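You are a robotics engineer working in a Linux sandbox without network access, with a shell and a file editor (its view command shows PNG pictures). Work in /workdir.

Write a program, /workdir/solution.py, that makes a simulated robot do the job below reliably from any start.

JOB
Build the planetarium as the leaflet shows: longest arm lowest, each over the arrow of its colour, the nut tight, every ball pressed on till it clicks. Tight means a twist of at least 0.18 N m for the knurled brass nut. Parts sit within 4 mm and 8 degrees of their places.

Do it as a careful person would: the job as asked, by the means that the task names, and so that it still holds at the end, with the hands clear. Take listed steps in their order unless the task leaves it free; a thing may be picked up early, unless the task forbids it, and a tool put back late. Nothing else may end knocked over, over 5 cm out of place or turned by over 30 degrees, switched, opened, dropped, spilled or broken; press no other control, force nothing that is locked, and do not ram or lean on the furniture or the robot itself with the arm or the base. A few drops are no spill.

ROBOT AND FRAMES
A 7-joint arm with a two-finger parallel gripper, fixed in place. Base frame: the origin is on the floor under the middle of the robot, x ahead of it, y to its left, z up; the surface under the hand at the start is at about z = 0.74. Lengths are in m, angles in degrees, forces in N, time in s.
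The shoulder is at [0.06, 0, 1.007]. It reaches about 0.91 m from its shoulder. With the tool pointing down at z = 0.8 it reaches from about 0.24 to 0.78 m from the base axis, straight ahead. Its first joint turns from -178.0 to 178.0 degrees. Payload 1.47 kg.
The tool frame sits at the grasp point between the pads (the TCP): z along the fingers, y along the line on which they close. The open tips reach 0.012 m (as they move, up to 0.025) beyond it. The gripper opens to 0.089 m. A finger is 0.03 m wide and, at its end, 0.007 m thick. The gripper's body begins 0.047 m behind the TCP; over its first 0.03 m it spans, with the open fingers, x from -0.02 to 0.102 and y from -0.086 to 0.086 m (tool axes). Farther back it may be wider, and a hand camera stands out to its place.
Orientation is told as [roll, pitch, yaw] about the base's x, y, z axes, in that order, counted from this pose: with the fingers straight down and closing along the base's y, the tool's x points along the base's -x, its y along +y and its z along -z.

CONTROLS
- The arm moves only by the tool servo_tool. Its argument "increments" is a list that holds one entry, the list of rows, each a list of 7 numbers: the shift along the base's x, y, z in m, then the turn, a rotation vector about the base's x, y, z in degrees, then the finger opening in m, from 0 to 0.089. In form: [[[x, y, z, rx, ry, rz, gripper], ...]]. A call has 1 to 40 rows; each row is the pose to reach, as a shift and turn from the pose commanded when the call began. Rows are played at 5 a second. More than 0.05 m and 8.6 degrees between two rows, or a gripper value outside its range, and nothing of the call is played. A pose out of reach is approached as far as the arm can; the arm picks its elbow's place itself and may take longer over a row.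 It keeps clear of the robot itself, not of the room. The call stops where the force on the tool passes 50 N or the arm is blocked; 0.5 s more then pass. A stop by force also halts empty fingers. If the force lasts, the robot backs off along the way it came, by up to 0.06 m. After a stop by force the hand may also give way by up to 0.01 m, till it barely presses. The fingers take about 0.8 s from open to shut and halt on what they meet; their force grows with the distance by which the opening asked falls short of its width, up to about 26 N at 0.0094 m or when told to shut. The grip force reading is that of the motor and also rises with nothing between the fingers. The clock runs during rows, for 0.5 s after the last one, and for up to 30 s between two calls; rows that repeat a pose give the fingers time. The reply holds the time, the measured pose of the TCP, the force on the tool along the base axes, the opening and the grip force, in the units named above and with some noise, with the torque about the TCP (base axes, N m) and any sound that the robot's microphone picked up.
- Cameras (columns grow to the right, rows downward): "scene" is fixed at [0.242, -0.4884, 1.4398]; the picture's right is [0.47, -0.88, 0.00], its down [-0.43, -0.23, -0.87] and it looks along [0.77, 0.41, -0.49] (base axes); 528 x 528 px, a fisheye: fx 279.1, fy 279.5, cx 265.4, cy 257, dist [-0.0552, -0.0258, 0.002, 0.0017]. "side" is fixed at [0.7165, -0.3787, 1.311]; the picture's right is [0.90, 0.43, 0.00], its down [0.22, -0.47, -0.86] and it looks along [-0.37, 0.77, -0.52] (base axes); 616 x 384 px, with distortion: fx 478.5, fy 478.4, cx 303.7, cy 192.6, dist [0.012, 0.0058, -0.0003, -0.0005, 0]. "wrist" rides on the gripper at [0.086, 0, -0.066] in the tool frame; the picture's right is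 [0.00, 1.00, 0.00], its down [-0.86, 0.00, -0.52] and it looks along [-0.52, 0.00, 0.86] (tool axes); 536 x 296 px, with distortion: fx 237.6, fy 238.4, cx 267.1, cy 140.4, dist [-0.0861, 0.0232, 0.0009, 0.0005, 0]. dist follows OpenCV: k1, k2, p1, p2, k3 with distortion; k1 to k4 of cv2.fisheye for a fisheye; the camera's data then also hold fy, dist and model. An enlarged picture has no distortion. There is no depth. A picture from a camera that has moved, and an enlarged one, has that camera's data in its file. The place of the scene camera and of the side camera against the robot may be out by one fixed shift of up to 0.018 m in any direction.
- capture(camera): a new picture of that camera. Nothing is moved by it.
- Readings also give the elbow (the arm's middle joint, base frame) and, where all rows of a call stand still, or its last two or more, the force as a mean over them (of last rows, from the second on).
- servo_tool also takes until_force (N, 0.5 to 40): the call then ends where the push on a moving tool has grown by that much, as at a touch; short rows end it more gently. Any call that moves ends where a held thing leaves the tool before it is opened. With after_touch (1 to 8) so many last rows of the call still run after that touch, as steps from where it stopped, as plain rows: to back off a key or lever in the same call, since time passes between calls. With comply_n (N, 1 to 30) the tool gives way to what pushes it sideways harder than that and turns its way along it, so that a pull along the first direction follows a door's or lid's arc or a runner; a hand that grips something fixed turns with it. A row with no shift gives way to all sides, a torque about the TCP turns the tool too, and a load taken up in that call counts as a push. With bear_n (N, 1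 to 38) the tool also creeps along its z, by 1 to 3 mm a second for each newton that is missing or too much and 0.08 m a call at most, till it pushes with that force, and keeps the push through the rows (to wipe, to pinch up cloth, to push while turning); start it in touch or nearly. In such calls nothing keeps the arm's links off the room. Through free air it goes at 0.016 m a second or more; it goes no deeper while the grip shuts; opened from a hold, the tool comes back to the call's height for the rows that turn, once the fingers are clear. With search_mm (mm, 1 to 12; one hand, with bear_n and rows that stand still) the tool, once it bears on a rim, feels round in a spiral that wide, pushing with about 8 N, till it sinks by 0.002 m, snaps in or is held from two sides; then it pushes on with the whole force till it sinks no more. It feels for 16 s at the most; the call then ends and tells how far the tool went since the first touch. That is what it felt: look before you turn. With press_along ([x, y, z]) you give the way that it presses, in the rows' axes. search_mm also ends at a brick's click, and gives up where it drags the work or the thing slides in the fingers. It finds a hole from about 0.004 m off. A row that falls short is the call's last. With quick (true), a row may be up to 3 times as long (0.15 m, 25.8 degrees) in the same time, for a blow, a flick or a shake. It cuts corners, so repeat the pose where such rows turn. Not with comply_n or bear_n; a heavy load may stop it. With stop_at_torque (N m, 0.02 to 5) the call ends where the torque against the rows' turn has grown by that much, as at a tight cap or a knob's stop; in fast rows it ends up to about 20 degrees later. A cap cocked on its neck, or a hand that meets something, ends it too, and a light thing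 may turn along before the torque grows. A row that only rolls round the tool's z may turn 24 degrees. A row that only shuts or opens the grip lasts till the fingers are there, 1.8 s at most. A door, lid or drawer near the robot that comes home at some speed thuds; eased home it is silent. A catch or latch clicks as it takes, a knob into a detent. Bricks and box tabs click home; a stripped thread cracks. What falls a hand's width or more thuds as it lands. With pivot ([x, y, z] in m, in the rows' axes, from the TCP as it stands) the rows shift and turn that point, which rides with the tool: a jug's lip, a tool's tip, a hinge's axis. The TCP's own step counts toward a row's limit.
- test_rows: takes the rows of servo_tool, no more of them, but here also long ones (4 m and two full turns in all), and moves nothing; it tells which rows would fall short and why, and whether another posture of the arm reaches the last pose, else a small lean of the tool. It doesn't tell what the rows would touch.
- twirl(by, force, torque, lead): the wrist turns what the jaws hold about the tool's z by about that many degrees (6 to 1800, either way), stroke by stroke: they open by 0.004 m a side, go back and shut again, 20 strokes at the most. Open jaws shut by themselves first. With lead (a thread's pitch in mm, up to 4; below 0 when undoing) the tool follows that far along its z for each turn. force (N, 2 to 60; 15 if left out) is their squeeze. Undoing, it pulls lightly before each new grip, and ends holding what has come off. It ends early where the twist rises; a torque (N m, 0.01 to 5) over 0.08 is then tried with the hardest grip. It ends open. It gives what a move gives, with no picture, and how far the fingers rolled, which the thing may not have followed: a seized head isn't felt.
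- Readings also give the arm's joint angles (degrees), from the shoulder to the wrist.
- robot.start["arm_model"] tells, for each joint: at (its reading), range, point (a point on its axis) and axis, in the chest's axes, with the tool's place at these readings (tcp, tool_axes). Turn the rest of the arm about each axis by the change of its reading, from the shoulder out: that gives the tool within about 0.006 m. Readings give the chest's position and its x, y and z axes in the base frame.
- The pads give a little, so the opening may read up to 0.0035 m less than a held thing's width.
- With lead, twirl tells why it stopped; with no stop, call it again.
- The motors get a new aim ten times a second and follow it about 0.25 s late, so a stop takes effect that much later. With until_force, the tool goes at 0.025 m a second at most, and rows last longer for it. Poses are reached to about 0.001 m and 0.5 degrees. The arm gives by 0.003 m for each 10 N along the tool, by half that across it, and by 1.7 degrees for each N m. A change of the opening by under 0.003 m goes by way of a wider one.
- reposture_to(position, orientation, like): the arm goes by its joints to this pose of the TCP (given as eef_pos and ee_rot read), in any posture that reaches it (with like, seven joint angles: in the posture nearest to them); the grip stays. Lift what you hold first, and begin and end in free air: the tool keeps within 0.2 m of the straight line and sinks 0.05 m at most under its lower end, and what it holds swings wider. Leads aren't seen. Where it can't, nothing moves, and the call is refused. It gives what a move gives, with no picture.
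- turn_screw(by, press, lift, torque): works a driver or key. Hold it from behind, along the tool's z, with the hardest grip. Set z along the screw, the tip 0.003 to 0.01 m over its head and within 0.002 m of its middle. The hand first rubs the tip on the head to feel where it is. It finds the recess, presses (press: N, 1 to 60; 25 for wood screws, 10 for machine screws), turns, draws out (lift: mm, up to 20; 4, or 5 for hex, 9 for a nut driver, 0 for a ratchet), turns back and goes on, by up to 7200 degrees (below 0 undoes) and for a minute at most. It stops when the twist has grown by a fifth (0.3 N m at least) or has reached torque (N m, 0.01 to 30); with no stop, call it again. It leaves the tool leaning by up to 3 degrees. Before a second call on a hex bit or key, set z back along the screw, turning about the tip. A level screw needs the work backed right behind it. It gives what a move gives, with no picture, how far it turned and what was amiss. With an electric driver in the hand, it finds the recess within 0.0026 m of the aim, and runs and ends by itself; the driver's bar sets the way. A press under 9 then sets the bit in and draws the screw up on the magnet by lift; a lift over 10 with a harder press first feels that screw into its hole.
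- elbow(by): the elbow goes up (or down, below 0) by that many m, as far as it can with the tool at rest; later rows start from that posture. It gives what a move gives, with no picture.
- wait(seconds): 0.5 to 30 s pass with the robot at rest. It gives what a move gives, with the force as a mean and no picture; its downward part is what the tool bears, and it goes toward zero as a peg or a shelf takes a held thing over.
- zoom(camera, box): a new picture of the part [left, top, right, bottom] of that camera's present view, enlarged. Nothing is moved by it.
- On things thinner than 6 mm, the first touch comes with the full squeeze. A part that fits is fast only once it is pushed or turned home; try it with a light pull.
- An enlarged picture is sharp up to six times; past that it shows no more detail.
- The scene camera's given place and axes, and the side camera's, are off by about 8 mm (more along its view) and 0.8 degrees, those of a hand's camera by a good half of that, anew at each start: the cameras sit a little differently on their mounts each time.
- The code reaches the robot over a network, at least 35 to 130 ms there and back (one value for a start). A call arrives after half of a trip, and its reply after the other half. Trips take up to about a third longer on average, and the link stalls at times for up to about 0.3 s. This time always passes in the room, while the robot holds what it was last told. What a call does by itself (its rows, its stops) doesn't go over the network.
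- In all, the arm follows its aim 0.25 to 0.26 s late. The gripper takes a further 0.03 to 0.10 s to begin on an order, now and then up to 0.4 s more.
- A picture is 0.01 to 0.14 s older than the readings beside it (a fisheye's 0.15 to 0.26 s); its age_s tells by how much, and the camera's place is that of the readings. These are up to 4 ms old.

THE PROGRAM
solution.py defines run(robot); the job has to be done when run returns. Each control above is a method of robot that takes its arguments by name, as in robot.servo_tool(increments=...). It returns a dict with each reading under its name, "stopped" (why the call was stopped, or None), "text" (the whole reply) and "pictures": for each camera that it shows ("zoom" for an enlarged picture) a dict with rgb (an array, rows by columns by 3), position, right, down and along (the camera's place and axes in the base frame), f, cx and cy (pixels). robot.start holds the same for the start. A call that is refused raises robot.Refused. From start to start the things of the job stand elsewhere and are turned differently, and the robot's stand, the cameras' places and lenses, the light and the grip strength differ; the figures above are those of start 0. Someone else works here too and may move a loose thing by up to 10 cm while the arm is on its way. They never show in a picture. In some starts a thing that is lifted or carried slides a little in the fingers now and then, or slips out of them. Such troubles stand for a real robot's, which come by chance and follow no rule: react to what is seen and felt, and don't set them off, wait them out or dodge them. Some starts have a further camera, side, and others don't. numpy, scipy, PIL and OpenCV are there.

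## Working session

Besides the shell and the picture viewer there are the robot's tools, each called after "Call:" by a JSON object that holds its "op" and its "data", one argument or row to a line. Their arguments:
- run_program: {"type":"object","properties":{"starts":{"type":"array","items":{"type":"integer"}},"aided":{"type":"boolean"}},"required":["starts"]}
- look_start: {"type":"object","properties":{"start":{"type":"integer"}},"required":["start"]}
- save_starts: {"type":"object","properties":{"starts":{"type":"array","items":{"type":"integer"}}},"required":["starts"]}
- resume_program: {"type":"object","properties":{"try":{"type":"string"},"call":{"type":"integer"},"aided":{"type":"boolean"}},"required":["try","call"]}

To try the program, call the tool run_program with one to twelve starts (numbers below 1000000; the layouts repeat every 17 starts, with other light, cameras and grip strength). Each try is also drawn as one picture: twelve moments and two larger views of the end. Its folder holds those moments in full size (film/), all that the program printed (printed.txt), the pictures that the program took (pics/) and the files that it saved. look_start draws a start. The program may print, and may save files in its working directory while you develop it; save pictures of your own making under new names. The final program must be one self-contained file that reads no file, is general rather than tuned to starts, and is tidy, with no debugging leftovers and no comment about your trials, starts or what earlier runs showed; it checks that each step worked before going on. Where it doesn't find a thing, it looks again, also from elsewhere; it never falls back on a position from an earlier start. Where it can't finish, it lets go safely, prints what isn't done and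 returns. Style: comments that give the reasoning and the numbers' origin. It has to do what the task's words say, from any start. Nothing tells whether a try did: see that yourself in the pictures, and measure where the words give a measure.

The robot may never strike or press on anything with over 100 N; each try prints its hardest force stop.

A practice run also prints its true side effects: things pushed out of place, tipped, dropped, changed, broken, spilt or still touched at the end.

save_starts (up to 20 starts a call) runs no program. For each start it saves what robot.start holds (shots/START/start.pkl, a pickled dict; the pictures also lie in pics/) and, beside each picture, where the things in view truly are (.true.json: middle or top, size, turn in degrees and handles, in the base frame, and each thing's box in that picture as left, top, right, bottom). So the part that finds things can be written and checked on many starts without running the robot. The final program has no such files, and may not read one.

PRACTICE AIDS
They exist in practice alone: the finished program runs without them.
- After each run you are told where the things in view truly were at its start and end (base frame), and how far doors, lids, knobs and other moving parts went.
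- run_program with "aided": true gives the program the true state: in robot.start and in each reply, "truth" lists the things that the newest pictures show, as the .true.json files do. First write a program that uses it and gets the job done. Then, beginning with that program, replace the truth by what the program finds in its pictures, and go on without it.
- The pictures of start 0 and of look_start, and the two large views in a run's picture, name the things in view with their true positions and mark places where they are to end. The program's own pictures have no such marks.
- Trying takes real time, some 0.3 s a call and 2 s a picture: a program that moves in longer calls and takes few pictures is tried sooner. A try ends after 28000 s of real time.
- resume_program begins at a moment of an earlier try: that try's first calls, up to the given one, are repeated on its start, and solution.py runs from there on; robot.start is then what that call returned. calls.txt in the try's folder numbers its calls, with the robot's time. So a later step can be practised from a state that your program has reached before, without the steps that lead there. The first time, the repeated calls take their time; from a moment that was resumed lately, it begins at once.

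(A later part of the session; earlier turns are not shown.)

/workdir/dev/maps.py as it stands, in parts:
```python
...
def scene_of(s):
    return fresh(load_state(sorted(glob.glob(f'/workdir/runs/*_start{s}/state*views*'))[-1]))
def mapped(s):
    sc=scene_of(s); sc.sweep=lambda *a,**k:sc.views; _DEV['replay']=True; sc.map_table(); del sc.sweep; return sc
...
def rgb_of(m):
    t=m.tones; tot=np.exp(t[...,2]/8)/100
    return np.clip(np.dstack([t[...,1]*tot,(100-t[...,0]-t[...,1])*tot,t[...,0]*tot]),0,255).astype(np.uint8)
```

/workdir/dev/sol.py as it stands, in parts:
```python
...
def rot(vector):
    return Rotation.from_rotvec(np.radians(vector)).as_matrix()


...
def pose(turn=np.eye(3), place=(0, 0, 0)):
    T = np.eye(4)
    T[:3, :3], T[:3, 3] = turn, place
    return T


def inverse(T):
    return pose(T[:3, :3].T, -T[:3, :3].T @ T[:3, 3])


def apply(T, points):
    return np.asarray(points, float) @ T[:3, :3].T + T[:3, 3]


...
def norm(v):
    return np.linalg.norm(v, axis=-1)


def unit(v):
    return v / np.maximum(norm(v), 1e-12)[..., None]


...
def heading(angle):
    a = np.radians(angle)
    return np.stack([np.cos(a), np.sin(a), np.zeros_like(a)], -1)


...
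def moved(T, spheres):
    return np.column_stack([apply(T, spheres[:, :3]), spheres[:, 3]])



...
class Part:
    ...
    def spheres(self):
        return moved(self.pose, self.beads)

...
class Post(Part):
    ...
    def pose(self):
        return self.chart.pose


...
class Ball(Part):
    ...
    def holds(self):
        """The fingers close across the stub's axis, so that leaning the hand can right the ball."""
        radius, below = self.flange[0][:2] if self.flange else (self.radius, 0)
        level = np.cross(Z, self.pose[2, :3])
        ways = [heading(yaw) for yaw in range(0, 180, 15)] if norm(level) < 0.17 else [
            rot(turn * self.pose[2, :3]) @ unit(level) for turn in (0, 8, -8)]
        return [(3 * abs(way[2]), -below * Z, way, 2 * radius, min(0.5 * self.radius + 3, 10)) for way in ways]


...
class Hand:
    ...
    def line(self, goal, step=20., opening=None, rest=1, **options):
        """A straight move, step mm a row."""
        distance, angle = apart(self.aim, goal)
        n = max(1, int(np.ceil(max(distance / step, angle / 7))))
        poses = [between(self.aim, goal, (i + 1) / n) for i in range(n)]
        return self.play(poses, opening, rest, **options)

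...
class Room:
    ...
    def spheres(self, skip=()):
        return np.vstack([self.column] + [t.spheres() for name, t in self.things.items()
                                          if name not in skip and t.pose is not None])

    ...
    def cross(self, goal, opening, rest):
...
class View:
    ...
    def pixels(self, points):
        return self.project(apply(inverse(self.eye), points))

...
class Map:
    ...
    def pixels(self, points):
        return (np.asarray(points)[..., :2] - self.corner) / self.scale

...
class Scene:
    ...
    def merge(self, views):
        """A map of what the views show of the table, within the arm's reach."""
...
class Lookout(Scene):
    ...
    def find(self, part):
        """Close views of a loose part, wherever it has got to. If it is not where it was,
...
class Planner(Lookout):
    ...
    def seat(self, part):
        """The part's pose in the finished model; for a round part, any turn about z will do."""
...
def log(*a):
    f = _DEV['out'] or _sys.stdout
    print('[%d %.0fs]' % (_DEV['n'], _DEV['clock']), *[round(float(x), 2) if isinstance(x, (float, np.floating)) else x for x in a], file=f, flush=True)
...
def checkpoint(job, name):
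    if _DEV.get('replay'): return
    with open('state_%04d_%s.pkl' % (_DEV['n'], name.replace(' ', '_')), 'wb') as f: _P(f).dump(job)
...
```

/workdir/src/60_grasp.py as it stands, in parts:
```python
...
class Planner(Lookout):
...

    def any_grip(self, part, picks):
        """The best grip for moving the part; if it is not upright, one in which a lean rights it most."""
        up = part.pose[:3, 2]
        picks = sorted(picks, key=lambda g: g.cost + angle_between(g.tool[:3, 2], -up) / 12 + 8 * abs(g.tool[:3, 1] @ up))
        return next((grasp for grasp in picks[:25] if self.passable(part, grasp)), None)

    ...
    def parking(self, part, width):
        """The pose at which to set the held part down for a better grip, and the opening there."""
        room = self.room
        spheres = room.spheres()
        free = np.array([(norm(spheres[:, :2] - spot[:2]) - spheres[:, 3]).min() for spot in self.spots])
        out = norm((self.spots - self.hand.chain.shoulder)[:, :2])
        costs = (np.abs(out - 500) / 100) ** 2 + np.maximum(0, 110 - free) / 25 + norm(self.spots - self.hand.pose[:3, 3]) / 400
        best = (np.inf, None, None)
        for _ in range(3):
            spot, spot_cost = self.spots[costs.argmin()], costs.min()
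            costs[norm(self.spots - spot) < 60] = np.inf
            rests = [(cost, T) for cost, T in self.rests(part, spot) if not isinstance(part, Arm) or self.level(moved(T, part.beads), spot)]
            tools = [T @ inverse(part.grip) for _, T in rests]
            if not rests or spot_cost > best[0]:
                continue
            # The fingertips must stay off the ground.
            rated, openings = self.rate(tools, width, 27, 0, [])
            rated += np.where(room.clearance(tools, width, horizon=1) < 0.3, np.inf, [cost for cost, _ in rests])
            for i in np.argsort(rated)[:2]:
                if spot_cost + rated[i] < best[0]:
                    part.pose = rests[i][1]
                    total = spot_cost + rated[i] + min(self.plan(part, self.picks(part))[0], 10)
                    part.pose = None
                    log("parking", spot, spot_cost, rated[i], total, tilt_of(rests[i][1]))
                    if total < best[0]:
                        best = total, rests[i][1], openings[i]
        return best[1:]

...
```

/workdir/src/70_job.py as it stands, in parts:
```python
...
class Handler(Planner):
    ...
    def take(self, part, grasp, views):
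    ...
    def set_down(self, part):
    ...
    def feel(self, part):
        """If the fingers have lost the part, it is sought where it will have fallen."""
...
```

```bash
cd /workdir && cat src/70_job.py src/90_run.py; cat dev/harness.py build.py; cat dev/plan0.py
```

```text
# ------------------------------------------------------------------ taking and setting down

class Handler(Planner):

    def go(self, goal, opening=None, rest=2):
        if not self.room.travel(goal, opening, rest):
            raise Trouble("the hand did not get there")

    def lower(self, goal, force, step=5, **options):
        """Down until the goal is reached or the push has grown by force. How many mm are missing."""
        self.hand.line(goal, step, until_force=force, rest=2, **options)
        log("  lower", self.hand.pose[:3, 3] - goal[:3, 3], self.hand.force)
        return self.hand.pose[2, 3] - goal[2, 3]

    def back_off(self, height, opening=None, back=0):
        """Open the fingers, if asked, then go straight up and back along them."""
        hand = self.hand
        if opening is not None:
            hand.grip(opening)
        top = shifted(hand.aim, height * Z)
        return hand.play(paced(hand.aim, top, 16) + paced(top, shifted(top, -back * top[:3, 2]), 16))

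    def holding(self):
        """The pads give by up to 3.5 mm; empty fingers close by 10 mm or more."""
        return -6 < self.hand.gap - self.width < 2.5

    def take(self, part, grasp, views):
        hand = self.hand
        before = part.pose
        self.go(shifted(grasp.tool, grasp.rise * Z), grasp.opening)
        close = self.picture(part)
        if not (self.confirm(part, [close], 4) and self.confirm(part, views + [close])):
            raise Trouble("it is no longer there")
        tool = part.pose @ inverse(before) @ grasp.tool if isinstance(part, Arm) else shifted(grasp.tool, (part.pose - before)[:3, 3])
        tool[:3, :3] = swing(tool[:3, 2], grasp.tool[:3, 2]) @ tool[:3, :3]
        over = shifted(tool, min(grasp.rise, 22) * Z)
        hand.line(over, 12, rest=2)
        hand.settle(over, 0.8)
        if self.lower(tool, 5) > 3:
            hand.line(over, 12)
            raise Trouble("the fingers met something on the way down")
        hand.settle(tool, 0.5, 3)
        log("  at grasp", hand.pose[:3, 3] - tool[:3, 3], hand.force)
        hand.grip(max(grasp.width - 12, 0))
        log("  shut", hand.gap, hand.force)
        self.width = grasp.width
        if not self.holding():
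            self.back_off(grasp.rise, grasp.opening)
            raise Trouble("the fingers did not close on it")
        grip = inverse(hand.pose) @ part.pose
        # The fingers have drawn it to their middle.
        grip[1, 3] = (inverse(tool) @ part.pose)[1, 3]
        self.hold(part, grip)
        if not (self.back_off(grasp.rise) and self.holding()):
            raise Trouble("it did not come up")

    def set_down(self, part):
        hand = self.hand
        self.measure_grip(part)
        T, opening = self.parking(part, self.width)
        if T is None:
            raise Trouble("there is no place to set it down")
        tool = T @ inverse(part.grip)
        self.go(shifted(tool, 30 * Z))
        hand.line(shifted(tool, 5 * Z), 12)
        self.lower(shifted(tool, -3 * Z), 2.5, step=1)
        self.unhold(part)
        self.back_off(42, opening)

    def feel(self, part):
        """If the fingers have lost the part, it is sought where it will have fallen."""
        self.hand.wait(1)
        if part.grip is not None and not self.holding():
            self.unhold(part)
            place = part.pose[:3, 3]
            if norm((place - self.seat(part)[:3, 3])[:2]) < 4:      # it may have dropped into its place
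                self.back_off(30, self.width + 8)
                if not isinstance(part, (Ball, Nut)) and self.check(part):
                    return
            part.pose, part.merit = self.lying(part, place, bearing(part.pose[:3, 0])), 0.

    def fetch(self, part):
        """Take the part in a grip that can seat it, by way of other grips if need be."""
        for regrips in range(5):
            views = self.find(part)
            picks = self.picks(part)
            cost, grasp = self.plan(part, picks)
            direct = grasp is not None and cost < picks[0].cost + 8 + 3 * regrips
            if not direct:
                grasp = self.any_grip(part, picks)
            if grasp is None:
                raise Trouble("there is no room for the fingers round it")
            log("plan", part.name, direct, cost, grasp.cost, grasp.width, grasp.opening, grasp.rise, (inverse(grasp.tool) @ part.pose)[:3, 3], "lean", np.degrees(np.arcsin(grasp.tool[2, 0])))
            self.take(part, grasp, views)
            if direct:
                return
            self.set_down(part)
        raise Trouble("no grip was found that could seat it")


# ------------------------------------------------------------------ the job

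class Job(Handler):

    def survey(self):
        for _ in range(3):
            self.find_chart()
            if self.calibrate():
                self.map_table()
                return self.watch_model()
        raise Trouble("the camera could not be measured on the star chart")

    def present(self, part):
        """Bring the held part just over its seat, measuring both on the way.
        Returns the tool pose that seats it, and the opening that will let it go."""
        hand, rise = self.hand, self.rise(part) + 4
        for _ in range(3):
            cost, seat, opening = self.placings(part, part.grip, self.width)
            if not np.isfinite(cost):
                self.set_down(part)
                raise Trouble("it can't be seated in this grip")
            planned, before = seat @ inverse(part.grip), self.seat(part)
            hover = approach(planned, rise, 24)[-1]
            self.go(hover, rest=3)
            if not self.measure_grip(part):
                raise Trouble("it is not seen in the hand")
            if not self.measure_model(part):
                self.watch_model()
                # If it is where it was, it was only hidden from here.
                if apart(self.seat(part), before)[0] > 2:
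                    continue
                self.go(hover, rest=3)
            now = self.seat(part)
            tool = (now if isinstance(part, Arm) else pose(seat[:3, :3], now[:3, 3])) @ inverse(part.grip)
            distance, angle = apart(tool, planned)
            # The way down was checked for the planned pose only.
            if distance < 7 and angle < (3 if isinstance(part, Nut) else 8):
                hand.line(shifted(tool, rise * Z), 8, rest=2)
                hand.settle(shifted(tool, rise * Z), 0.35)
                log("  over seat", hand.pose[:3, 3] - tool[:3, 3], apart(hand.pose, tool)[1])
                return tool, opening
        raise Trouble("it does not keep still in the hand")

    def withdraw(self, part, tool):
        """Lift a part that did not go home off its post or pin again, yielding sideways."""
        top = shifted(self.hand.aim, (tool[2, 3] + self.rise(part) + 6 - self.hand.aim[2, 3]) * Z)
        self.hand.line(top, 5, comply_n=2, until_force=12)

    def leave(self, part, opening):
        """Let go of a part on its seat, draw back and see that it stayed there."""
        self.unhold(part)
        self.back_off(self.rise(part) + 4, opening, 24)
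        if not self.check(part):
            raise Trouble("it did not stay in its place")

    def check(self, part):
        """Whether the part is seen in its place: well within the 4 mm and 8 degrees allowed."""
        self.measure_chart()
        seat = self.seat(part)
        part.pose, part.oriented = seat, True
        for attempt in range(2):
            if attempt:
                self.look_down_on(seat[:3, 3], part.top[0], [part.name, "post"], 230)
            sigma = (0.4, 0.4, 2, 1, 1, 2) if isinstance(part, Arm) else (1, 1, 2, 3, 3, 0.01)
            T, share = fit(part, seat, [self.picture(part)], sigma, 2.5, self.others(part), seat[:3, :3])
            distance, angle = apart(T, seat)
            log("check", part.name, share, (inverse(seat) @ T)[:3, 3], rotvec(seat[:3, :3].T @ T[:3, :3]))
            if share > (0.25 if attempt else 0.5) and distance < 3 and angle < 6:
                part.pose, part.seated = T if isinstance(part, Arm) else seat, True
                return True
        return False

    def rub(self, part, radius, twist):
        """Circle a part that has caught on a rim, in a widening spiral and with a push of only
        3 N, which doesn't drag the base along, so that it sinks where the hole is."""
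        T = self.hand.aim @ part.grip
        steps = np.arange(1, 37)
        places = T[:3, 3] + radius * (steps[:, None] / 36) ** 0.6 * heading(50. * steps)
        turns = rot(twist * (np.sin(1.9 * steps) * np.minimum(1, steps / 12))[:, None] * Z) @ T[:3, :3]
        self.hand.play([pose(R, place) @ inverse(part.grip) for R, place in zip(turns, places)],
                       rest=0, bear_n=3, press_along=[0, 0, -1])
        log("  rubbed", (self.hand.pose @ part.grip - T)[:3, 3], self.hand.force)

    def thread(self, arm):
        """The hole has 0.2 mm of play a side, so the hand lets the post guide it. An arm caught on
        the post's shoulder is 8 mm or more too high; one that is nearer has slid in the fingers."""
        hand = self.hand
        tool, opening = self.present(arm)
        for attempt in range(3):
            if attempt:
                self.rub(arm, 1.5, 2.5)
                hand.line(pose(tool[:3, :3], hand.aim[:3, 3]))
            missing = self.lower(shifted(hand.aim, (tool[2, 3] - 4 - hand.aim[2, 3]) * Z), 6, comply_n=1.5) - 4
            if not self.holding():
                raise Trouble("it slipped out of the fingers")
            if missing < 6:
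                return self.leave(arm, opening)
        self.withdraw(arm, tool)
        raise Trouble("it stuck on the post")

    def screw(self, nut):
        """Set the nut on the stud and turn it till the twist is half as much again as is asked for.
        The stud stands 8.5 mm over the arms and takes some six turns; a call makes up to three."""
        hand = self.hand
        tool, _ = self.present(nut)
        if not 5 < self.lower(shifted(tool, 4 * Z), 3, step=1.5) + 4 < 10.5:
            self.withdraw(nut, tool)
            raise Trouble("it did not meet the stud")
        hold = (hand.pose - hand.pose @ nut.grip)[2, 3]
        self.unhold(nut)
        for _ in range(8):
            hand.twirl(by=1080, lead=1.25, torque=0.27)
            tight = "torque" in hand.stopped
            self.measure_chart()
            seat = self.seat(nut)
            guess = shifted(seat, np.clip(hand.pose[2, 3] - hold - 0.5 - seat[2, 3], 0, 9) * Z)
            nut.pose, share = fit(nut, guess, [self.picture(nut, 20)], (0.3, 0.3, 3, 0.1, 0.1, 0.01), 3, self.others(nut))
            height = nut.pose[2, 3] - seat[2, 3]
            log("twirled", hand.pose[:3, 3] - tool[:3, 3], hand.gap, "nut", height, share)
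            if share < 0.5:
                break
            if tight and height < 1.5:
                self.back_off(40)
                nut.pose, nut.seated = seat, True
                return
            if tight:       # it binds before it is down: ease it
                hand.twirl(by=-150, lead=-1.25)
            hand.line(pose(swing(hand.pose[:3, 2], -Z) @ hand.pose[:3, :3], seat[:3, 3] + (height + hold) * Z), 5)
        self.back_off(40, 44)
        raise Trouble("it did not screw down")

    def press(self, ball):
        """A ball snaps on at some 3 N. Rows of 1 mm keep the push from overshooting much."""
        hand = self.hand
        tool, opening = self.present(ball)
        hand.heard = ""
        missing = self.lower(shifted(tool, -7 * Z), 8, step=1) - 7
        if not hand.heard_snap() and missing > 1.5 and self.holding():
            self.rub(ball, 2, 0)
        if not hand.heard_snap() and hand.pose[2, 3] - tool[2, 3] < 3:
            self.lower(shifted(hand.aim, -9 * Z), 14, step=1)
        if not hand.heard_snap():
            self.withdraw(ball, tool)
            raise Trouble("it did not click")
        self.leave(ball, opening)

    def lay(self, ring):
        """The planet's round top centres the ring, which has 0.5 mm of play a side."""
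        tool, opening = self.present(ring)
        if self.lower(shifted(tool, -1.5 * Z), 3, step=2, comply_n=1) > 1.5 + 5:
            self.withdraw(ring, tool)
            raise Trouble("it did not go over the planet")
        self.leave(ring, opening)

    def fit_on(self, part):
        """Fetch and seat a part. After any trouble, go on from what the fingers and the camera tell."""
        action = {Arm: self.thread, Nut: self.screw, Ball: self.press, Ring: self.lay}[type(part)]
        for attempt in range(9):
            try:
                if part.grip is not None and attempt % 3 == 0:
                    self.set_down(part)
                if part.grip is None:
                    self.fetch(part)
                    checkpoint(self, "held " + part.name)
                action(part)
                checkpoint(self, part.name)
                return
            except (Trouble, self.hand.robot.Refused) as trouble:
                print(f"{part.name}: {trouble}")
                log("TROUBLE", part.name, trouble)
                self.feel(part)
                checkpoint(self, "trouble " + part.name)
                if part.seated:
                    return
                if part.pose is None and part.grip is None:
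                    break
        raise Trouble(f"the {part.name} could not be fitted")

    def finish(self):
        for part in self.parts:
            if not part.seated:
                self.fit_on(part)

    def stand_clear(self):
        """Put down whatever is held, and take the hand up and away from the model."""
        for part in self.parts:
            if part.grip is not None:
                try:
                    self.set_down(part)
                except (Trouble, self.hand.robot.Refused) as trouble:
                    print(f"{part.name}: still in the hand, as {trouble}")
        self.room.travel(self.overhead(self.azimuth(self.hand.pose[:3, 3]), height=430))


def run(robot):
    job = Job(robot)
    try:
        job.survey()
        checkpoint(job, "survey")
        job.finish()
    except (Trouble, robot.Refused) as trouble:
        print(f"Stopped, as {trouble}. Not fitted:", ", ".join(part.name for part in job.parts if not part.seated))
    else:
        print("The planetarium is built.")
    job.stand_clear()

# ====================== dev harness (never in the final build)
import pickle as _pk, time as _time, os as _os, traceback as _tb, sys as _sys, io as _io
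np.set_printoptions(precision=2, suppress=True, linewidth=200)
_DEV = dict(n=0, out=None, clock=0, t0=_time.time())
def log(*a):
    f = _DEV['out'] or _sys.stdout
    print('[%d %.0fs]' % (_DEV['n'], _DEV['clock']), *[round(float(x), 2) if isinstance(x, (float, np.floating)) else x for x in a], file=f, flush=True)
class _P(_pk.Pickler):
    def persistent_id(self, o):
        if isinstance(o, _Proxy): return ('robot',)
        if isinstance(o, type) and globals().get(o.__name__) is o and o.__module__ == _P.__module__: return ('cls', o.__name__)
    def reducer_override(self, o):
        if isinstance(o, Part) or (type(o).__module__ == _P.__module__ and not isinstance(o, type) and not callable(o)):
            return (_mk_new(), (type(o),), o.__dict__)
        return NotImplemented
def _mk_new():
    import copyreg
    return copyreg._reconstructor if False else object.__new__
def load_state(path, robot=None):
    class U(_pk.Unpickler):
        def persistent_load(self, p): return robot if p[0] == 'robot' else globals()[p[1]]
    return U(open(path, 'rb')).load()
def checkpoint(job, name):
    if _DEV.get('replay'): return
    with open('state_%04d_%s.pkl' % (_DEV['n'], name.replace(' ', '_')), 'wb') as f: _P(f).dump(job)
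def keep(job, views):
    if _DEV.get('replay'): return
    job.views = views; checkpoint(job, 'views'); del job.views
class _Proxy:
    def __init__(s, robot):
        s._r = robot; s.start = robot.start; s.Refused = robot.Refused; s._f = open('log.pkl', 'wb'); s._w('start', {}, robot.start)
    def _w(s, name, k, d):
        if isinstance(d, dict) and 'pictures' in d:
            d = dict(d, pictures={c: dict(p, rgb=cv2.imencode('.png', p['rgb'], [cv2.IMWRITE_PNG_COMPRESSION, 1])[1]) for c, p in d['pictures'].items()})
        _pk.dump((_DEV['n'], name, k, d), s._f); s._f.flush()
    def __getattr__(s, name):
        if name.startswith('_'): raise AttributeError(name)
        def call(**k):
            try: d = getattr(s._r, name)(**k)
            except s.Refused as e:
                log('REFUSED', name, e); s._w(name, k, str(e)); raise
            _DEV['n'] += 1; _DEV['clock'] = d.get('clock', _DEV['clock']); s._w(name, k, d)
            if 'eef_pos' in d:
                extra = [l for l in d['text'].split('\n') if l.split(':')[0] not in ('clock','eef_pos','ee_rot','force','mean force','ft_torque','finger_gap','grip_force','joint angles','elbow','chest position','chest axes',"joints allow a turn about the tool's z of")]
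                if extra: log('  <%s>' % name, ' '.join(extra)[:330])
            return d
        return call
def read_log(path):
    f = open(path, 'rb')
    while True:
        try: n, name, k, d = _pk.load(f)
        except EOFError: return
        if isinstance(d, dict):
            for p in d.get('pictures', {}).values(): p['rgb'] = cv2.imdecode(p['rgb'], 1)
        yield n, name, k, d
class Replay(_Proxy):
    class Refused(Exception): pass
    class End(BaseException): pass
    def __init__(s, folder, after=0):
        s._it = read_log(folder + '/log.pkl'); n, _, _, s.start = next(s._it); _DEV['replay'] = True
        while n < after: n = next(s._it)[0]
        _DEV['n'] = n; s._peek = None
    def __getattr__(s, name):
        if name.startswith('_'): raise AttributeError(name)
        def call(**k):
            while True:
                item = s._peek or next(s._it, None); s._peek = None
                if item is None: raise s.End()
                n, nm, _, d = item
                if nm == name: break
                if name == 'test_rows': s._peek = item; return dict(text='', stopped=None)
                if name != 'zoom' and nm == 'zoom': log('replay: no', name, 'here'); s._peek = item; return s._last
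                log('replay: skipping', nm, 'for', name)
                if isinstance(d, dict) and 'eef_pos' in d: s._last = d
            _DEV['n'] = n
            if isinstance(d, str): raise s.Refused(d)
            if 'eef_pos' in d: s._last = d; _DEV['clock'] = d['clock']
            return d
        return call
_plain_run = run
def run(robot):
    _DEV['out'] = open('out.txt', 'w')
    if RESUME: _DEV['n'] = int(_os.path.basename(RESUME).split('_')[1])
    p = _Proxy(robot)
    try:
        if RESUME: resume(load_state(RESUME, p))
        else: _plain_run(p)
    except Exception:
        log(_tb.format_exc()); print(_tb.format_exc()[-700:])
    log('end; real', _time.time() - _DEV['t0'])
#!/usr/bin/env python3
"""build.py [final] [resume=state.pkl] [tail=file.py]"""
import glob,sys,ast,re
opt=dict((a.split('=')+[1])[:2] for a in sys.argv[1:])
src=''.join(open(f).read() for f in sorted(glob.glob('/workdir/src/*.py')))
if 'final' in opt:
    lines=src.split('\n'); drop=set()
    for n in ast.walk(ast.parse(src)):
        if isinstance(n,ast.Expr) and isinstance(n.value,ast.Call) and getattr(n.value.func,'id','') in('log','checkpoint','keep'):
            drop|=set(range(n.lineno-1,n.end_lineno))
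    src='\n'.join(l for i,l in enumerate(lines) if i not in drop)
    src=re.sub(r'\n{4,}','\n\n\n',src).rstrip()+'\n'
else:
    r=sorted(glob.glob('/workdir/runs/'+opt['resume']))[0] if 'resume' in opt else None
    src+='\nRESUME=%r\n'%r+'def resume(job): job.finish()\n'
    if 'tail' in opt: src+=open(opt['tail']).read()
    src+=open('/workdir/dev/harness.py').read()
    open('/workdir/dev/sol.py','w').write(src)
    if r: print(r)
compile(src,'solution.py','exec')
if 'offline' not in opt: open('/workdir/solution.py','w').write(src)
from maps import *
import sol,sys,time
L=sol.log
for s in map(int,sys.argv[1:]):
    sol.log=lambda *a:None
    sc=mapped(s); sol.log=L; print('==',s,end=' '); t0=time.time()
    for p in sc.parts:
        if p.pose is None: print(p.name,'missing'); p.pose=sc.seat(p); p.seated=True; continue
        ps=sc.picks(p); c,g=sc.plan(p,ps)
        tag=p.name[:3]+p.name.partition(' ')[2][:1].upper()
        if not ps: print(tag+' NOPICK r%.0f'%norm((p.pose[:3,3]-sc.hand.chain.shoulder)[:2]),end=' | ')
        elif g is None or c>ps[0].cost+6: print(tag+' regrasp(%.1f w%.0f; %.1f)'%(ps[0].cost,ps[0].width,c),end=' | ')
        elif isinstance(p,Arm): print('%s %.1f w%.0f l%.0f'%(tag,c,g.width,np.degrees(np.arcsin(g.tool[2,0]))),end=' | ')
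        p.pose=sc.seat(p); p.seated=True
    print('%.0fs'%(time.time()-t0),flush=True)
```

```bash
cd /workdir && python3 build.py && cd dev && (timeout 560 python3 plan0.py 32 43 > /tmp/p1.txt 2>&1 & timeout 560 python3 plan0.py 64 28 > /tmp/p2.txt 2>&1; wait; cat /tmp/p1.txt /tmp/p2.txt); cat maps.py; ls ../runs | tail -30; df -h /workdir | tail -1
```

```text
== 32 bluA regrasp(0.1 w28; 10.5) | teaA 5.9 w28 l40 | yelA 5.6 w28 l33 | oraA 8.8 w28 l15 | redA 6.4 w28 l33 | greA 3.3 w28 l0 | whiA 3.1 w28 l0 | broA 4.0 w28 l0 | bluP NOPICK r409 | yelP regrasp(8.5 w37; inf) | 122s
== 43 bluA regrasp(0.8 w28; 10.5) | teaA regrasp(0.0 w28; 7.3) | yelA 5.9 w28 l33 | oraA regrasp(1.2 w10; 8.3) | redA 3.3 w28 l0 | greA 4.0 w28 l0 | whiA 3.3 w28 l0 | broA 3.3 w28 l0 | 134s
== 64 bluA regrasp(0.0 w28; inf) | teaA 5.9 w28 l40 | yelA regrasp(1.3 w10; 8.9) | oraA 4.5 w28 l15 | redA 4.5 w28 l15 | greA regrasp(2.6 w7; 9.9) | whiA 4.8 w28 l15 | broA regrasp(5.9 w7; inf) | 116s
== 28 bluA regrasp(0.0 w28; 10.4) | teaA 5.9 w28 l40 | yelA 6.0 w28 l33 | oraA 5.2 w28 l15 | redA 3.4 w28 l0 | greA 3.6 w28 l-0 | whiA 3.2 w28 l0 | broA 3.6 w28 l0 | 130s
from sol import *
import glob
def fresh(sc):
    sc.__class__=Job
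    sc.arms={c:Arm(c) for c in ARMS}; sc.balls={c:Ball(c) for c in RADIUS}; sc.nut,sc.ring=Nut(),Ring()
    sc.parts = [*sc.arms.values(), sc.nut, *sc.balls.values(), sc.ring]
    sc.room.things = {thing.name: thing for thing in [sc.chart, sc.post] + sc.parts}; sc.room.trays=[]
    return sc
def scene_of(s):
    return fresh(load_state(sorted(glob.glob(f'/workdir/runs/*_start{s}/state*views*'))[-1]))
def mapped(s):
    sc=scene_of(s); sc.sweep=lambda *a,**k:sc.views; _DEV['replay']=True; sc.map_table(); del sc.sweep; return sc
from sol import _DEV
def rgb_of(m):
    t=m.tones; tot=np.exp(t[...,2]/8)/100
    return np.clip(np.dstack([t[...,1]*tot,(100-t[...,0]-t[...,1])*tot,t[...,0]*tot]),0,255).astype(np.uint8)
012_start23
012_start24
012_start26
013_start17
013_start18
013_start23
014_start23
015_start19
015_start20
015_start21
015_start22
015_start24
015_start25
015_start27
016_start18
017_start18
018_start28
018_start29
018_start31
018_start32
018_start33
018_start43
018_start64
019_start28
019_start31
019_start32
019_start33
019_start43
019_start64
020_start31
/dev/vda        252G  4.0G   78G   5% /
```

```bash
cd /workdir/dev && cat > t3.py <<'E'
from maps import *
import sol,sys
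L=sol.log; sol.log=lambda *a:None
s=int(sys.argv[1]); sc=mapped(s)
m=sc.merge(scene_of(s).views)
img=rgb_of(m).copy()
orig={p.name:p.pose.copy() for p in sc.parts if p.pose is not None}
for p in sc.parts:
    if p.pose is None: continue
    c=m.pixels(p.pose[:3,3]).astype(int); cv2.putText(img,p.name[:3]+p.name.partition(' ')[2][:1],tuple(int(v) for v in c),0,0.35,(0,0,0),1)
for a in sc.arms.values():
    T=sc.seat(a); c0=m.pixels(T[:3,3]).astype(int); c1=m.pixels(apply(T,a.length*X)).astype(int); cv2.line(img,tuple(map(int,c0)),tuple(map(int,c1)),(0,0,255),1)
cv2.imwrite('../v/a.png',img); print(img.shape)
for n in sys.argv[2:]:
    p=sc.room.things[n]
    for q in sc.parts[:sc.parts.index(p)]: q.pose=sc.seat(q); q.seated=True
    print(n,p.pose[:3,3],inverse(sc.chart.pose)@p.pose[:,3])
    for name,t in sc.room.things.items():
        if t is p or t.pose is None: continue
        sp=t.spheres(); d=norm(sp[:,:2]-p.pose[:2,3])-sp[:,3]
        if d.min()<60: print('   ',name,d.min(),sp[d.argmin()])
E
python3 t3.py 32 "blue planet" "yellow planet"
```

```text
(1264, 680, 3)
blue planet [466.21 -44.6  753.99] [ 81.52 -60.66  13.72   1.  ]
    star chart 9.63554392342484 [479.67 -27.66 747.27  12.  ]
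    yellow arm 9.340728312505668 [458.17 -34.58 802.27   3.5 ]
    green arm 55.638312383886955 [524.79 -36.46 838.27   3.5 ]
    green planet 50.56283273821719 [526.75 -33.44 888.07  11.  ]Traceback (most recent call last):
  File "/workdir/dev/t3.py", line 21, in <module>
    if d.min()<60: print('   ',name,d.min(),sp[d.argmin()])
       ~~~~~^^
    return umr_minimum(a, axis, None, out, keepdims, initial, where)
ValueError: zero-size array to reduction operation minimum which has no identity
```

View /workdir/v/a.png

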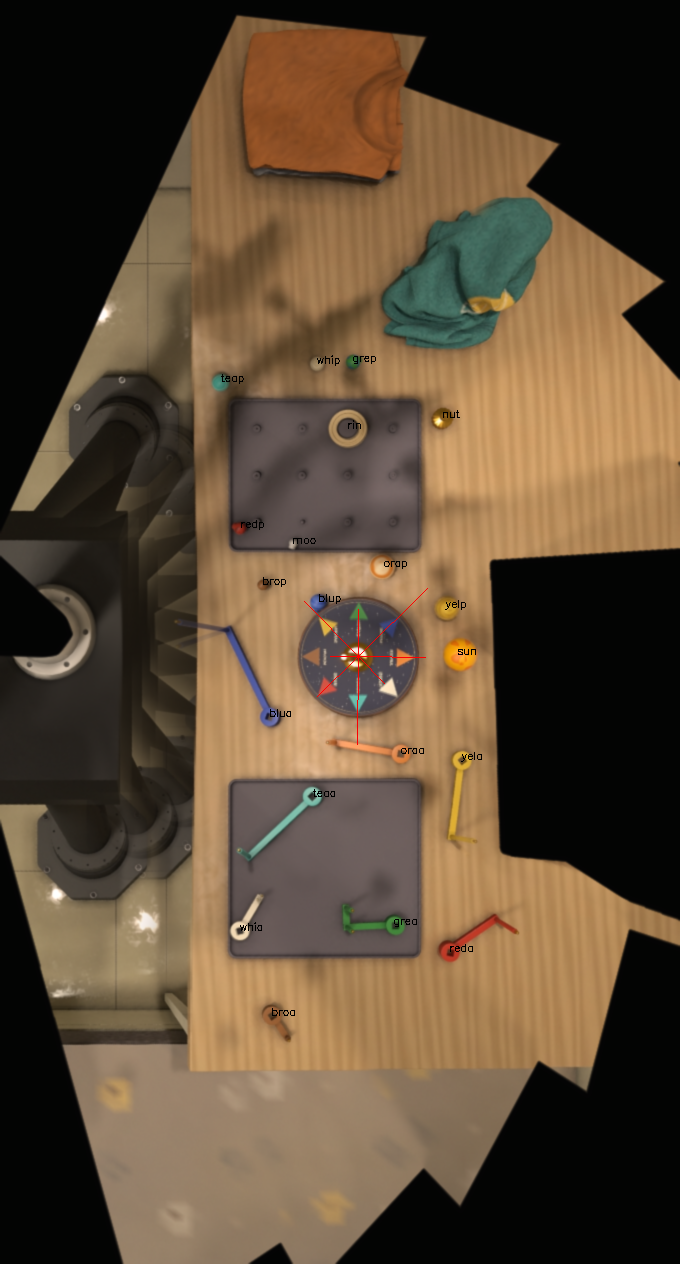

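```bash
cd /workdir && python3 - <<'E'
import re
def sub(f,a,b,n=1):
    s=open(f).read(); assert s.count(a)>=1,(f,a); open(f,'w').write(s.replace(a,b,n))
sub('src/15_parts.py','''        """The fingers close across the stub's axis, so that leaning the hand can right the ball."""
        radius, below = self.flange[0][:2] if self.flange else (self.radius, 0)
        level = np.cross(Z, self.pose[2, :3])
        ways = [heading(yaw) for yaw in range(0, 180, 15)] if norm(level) < 0.17 else [
            rot(turn * self.pose[2, :3]) @ unit(level) for turn in (0, 8, -8)]
        return [(3 * abs(way[2]), -below * Z, way, 2 * radius, min(0.5 * self.radius + 3, 10)) for way in ways]
''','''        """Best is to close across the stub's axis, so that leaning the hand can right the ball.
        The other holds serve only to bring it out of a tight spot."""
        radius, below = self.flange[0][:2] if self.flange else (self.radius, 0)
        up = self.pose[2, :3]
        ways = [heading(yaw) for yaw in range(0, 180, 15)] if norm(up[:2]) < 0.17 else [
            rot(turn * up) @ unit(np.cross(Z, up)) for turn in (0, 8, -8, 20, -20, 35, -35, 50, -50)]
        return [(6 * abs(way[2]), -below * Z, way, 2 * radius, min(0.5 * self.radius + 3, 10)) for way in ways
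                if abs(way[2]) < 0.7]
''')
sub('src/60_grasp.py','''    def any_grip(self, part, picks):''','''    def fenced_in(self, part):
        """Whether the parts that are fitted before it will leave the hand little room to take it."""
        earlier = {other: other.pose for other in self.parts[:self.parts.index(part)]}
        for other in earlier:
            other.pose = self.seat(other)
        model = np.vstack([other.spheres() for other in earlier])
        nearest = norm(part.spheres()[:, None, :2] - model[:, :2]).min()
        fenced = nearest < 110 and not any(grasp.cost < 4 and grasp.rise > 6 for grasp in self.picks(part))
        log("fenced", part.name, nearest, fenced)
        for other, T in earlier.items():
            other.pose = T
        return fenced

    def any_grip(self, part, picks):''')
sub('src/60_grasp.py','''        spheres = room.spheres()
        free =''','''        spheres = np.vstack([room.spheres()] + [moved(self.seat(arm), arm.beads) for arm in self.arms.values()])
        free =''')
sub('src/70_job.py','''    def fetch(self, part):
        """Take the part in a grip that can seat it, by way of other grips if need be."""
        for regrips in range(5):
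            views = self.find(part)
            picks = self.picks(part)
''','''    def move_aside(self, part):
        views = self.find(part)
        grasp = self.any_grip(part, self.picks(part))
        if grasp is not None:
            self.take(part, grasp, views)
            self.set_down(part)

    def fetch(self, part):
        """Take the part in a grip that can seat it, by way of other grips if need be."""
        for regrips in range(5):
            views = self.find(part)
            picks = self.picks(part)
''')
sub('src/70_job.py','''    def finish(self):
''','''    def clear_site(self):
        """Parts that the growing model would fence in are moved aside while there is room."""
        for part in self.parts[1:]:
            if part.pose is not None and self.fenced_in(part):
                try:
                    self.move_aside(part)
                except (Trouble, self.hand.robot.Refused) as trouble:
                    print(f"{part.name}: {trouble}")
                    log("TROUBLE", part.name, trouble)
                    self.feel(part)
                    if part.grip is not None:
                        self.set_down(part)

    def finish(self):
''')
sub('src/90_run.py','''        job.finish()
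''','''        job.clear_site()
        checkpoint(job, "cleared")
        job.finish()
''')
E
python3 build.py && cd dev && cat > fen.py <<'E'
from maps import *
import sol,sys,time
L=sol.log
for s in map(int,sys.argv[1:]):
    sol.log=lambda *a:None
    sc=mapped(s); t0=time.time(); out=[]
    for p in sc.parts[1:]:
        if p.pose is not None and sc.fenced_in(p):
            g=sc.any_grip(p,sc.picks(p)); out.append((p.name,None if g is None else round(g.cost,1)))
    print(s,out,'%.0fs'%(time.time()-t0),flush=True)
E
(timeout 570 python3 fen.py 17 18 19 20 21 22 23 24 25 > /tmp/p1.txt 2>&1 & timeout 570 python3 fen.py 27 28 29 31 32 33 43 64 > /tmp/p2.txt 2>&1; wait; cat /tmp/p1.txt /tmp/p2.txt)
```

```text
17 [] 15s
18 [] 13s
19 [] 23s
20 [] 7s
21 [] 10s
22 [] 18s
23 [] 7s
24 [] 24s
25 [] 16s
27 [('orange arm', np.float64(1.0))] 29s
28 [] 11s
29 [] 17s
31 [] 8s
32 [('orange arm', np.float64(0.5)), ('blue planet', np.float64(6.8)), ('yellow planet', np.float64(0.0))] 32s
33 [] 8s
43 [] 13s
64 [] 19s
```

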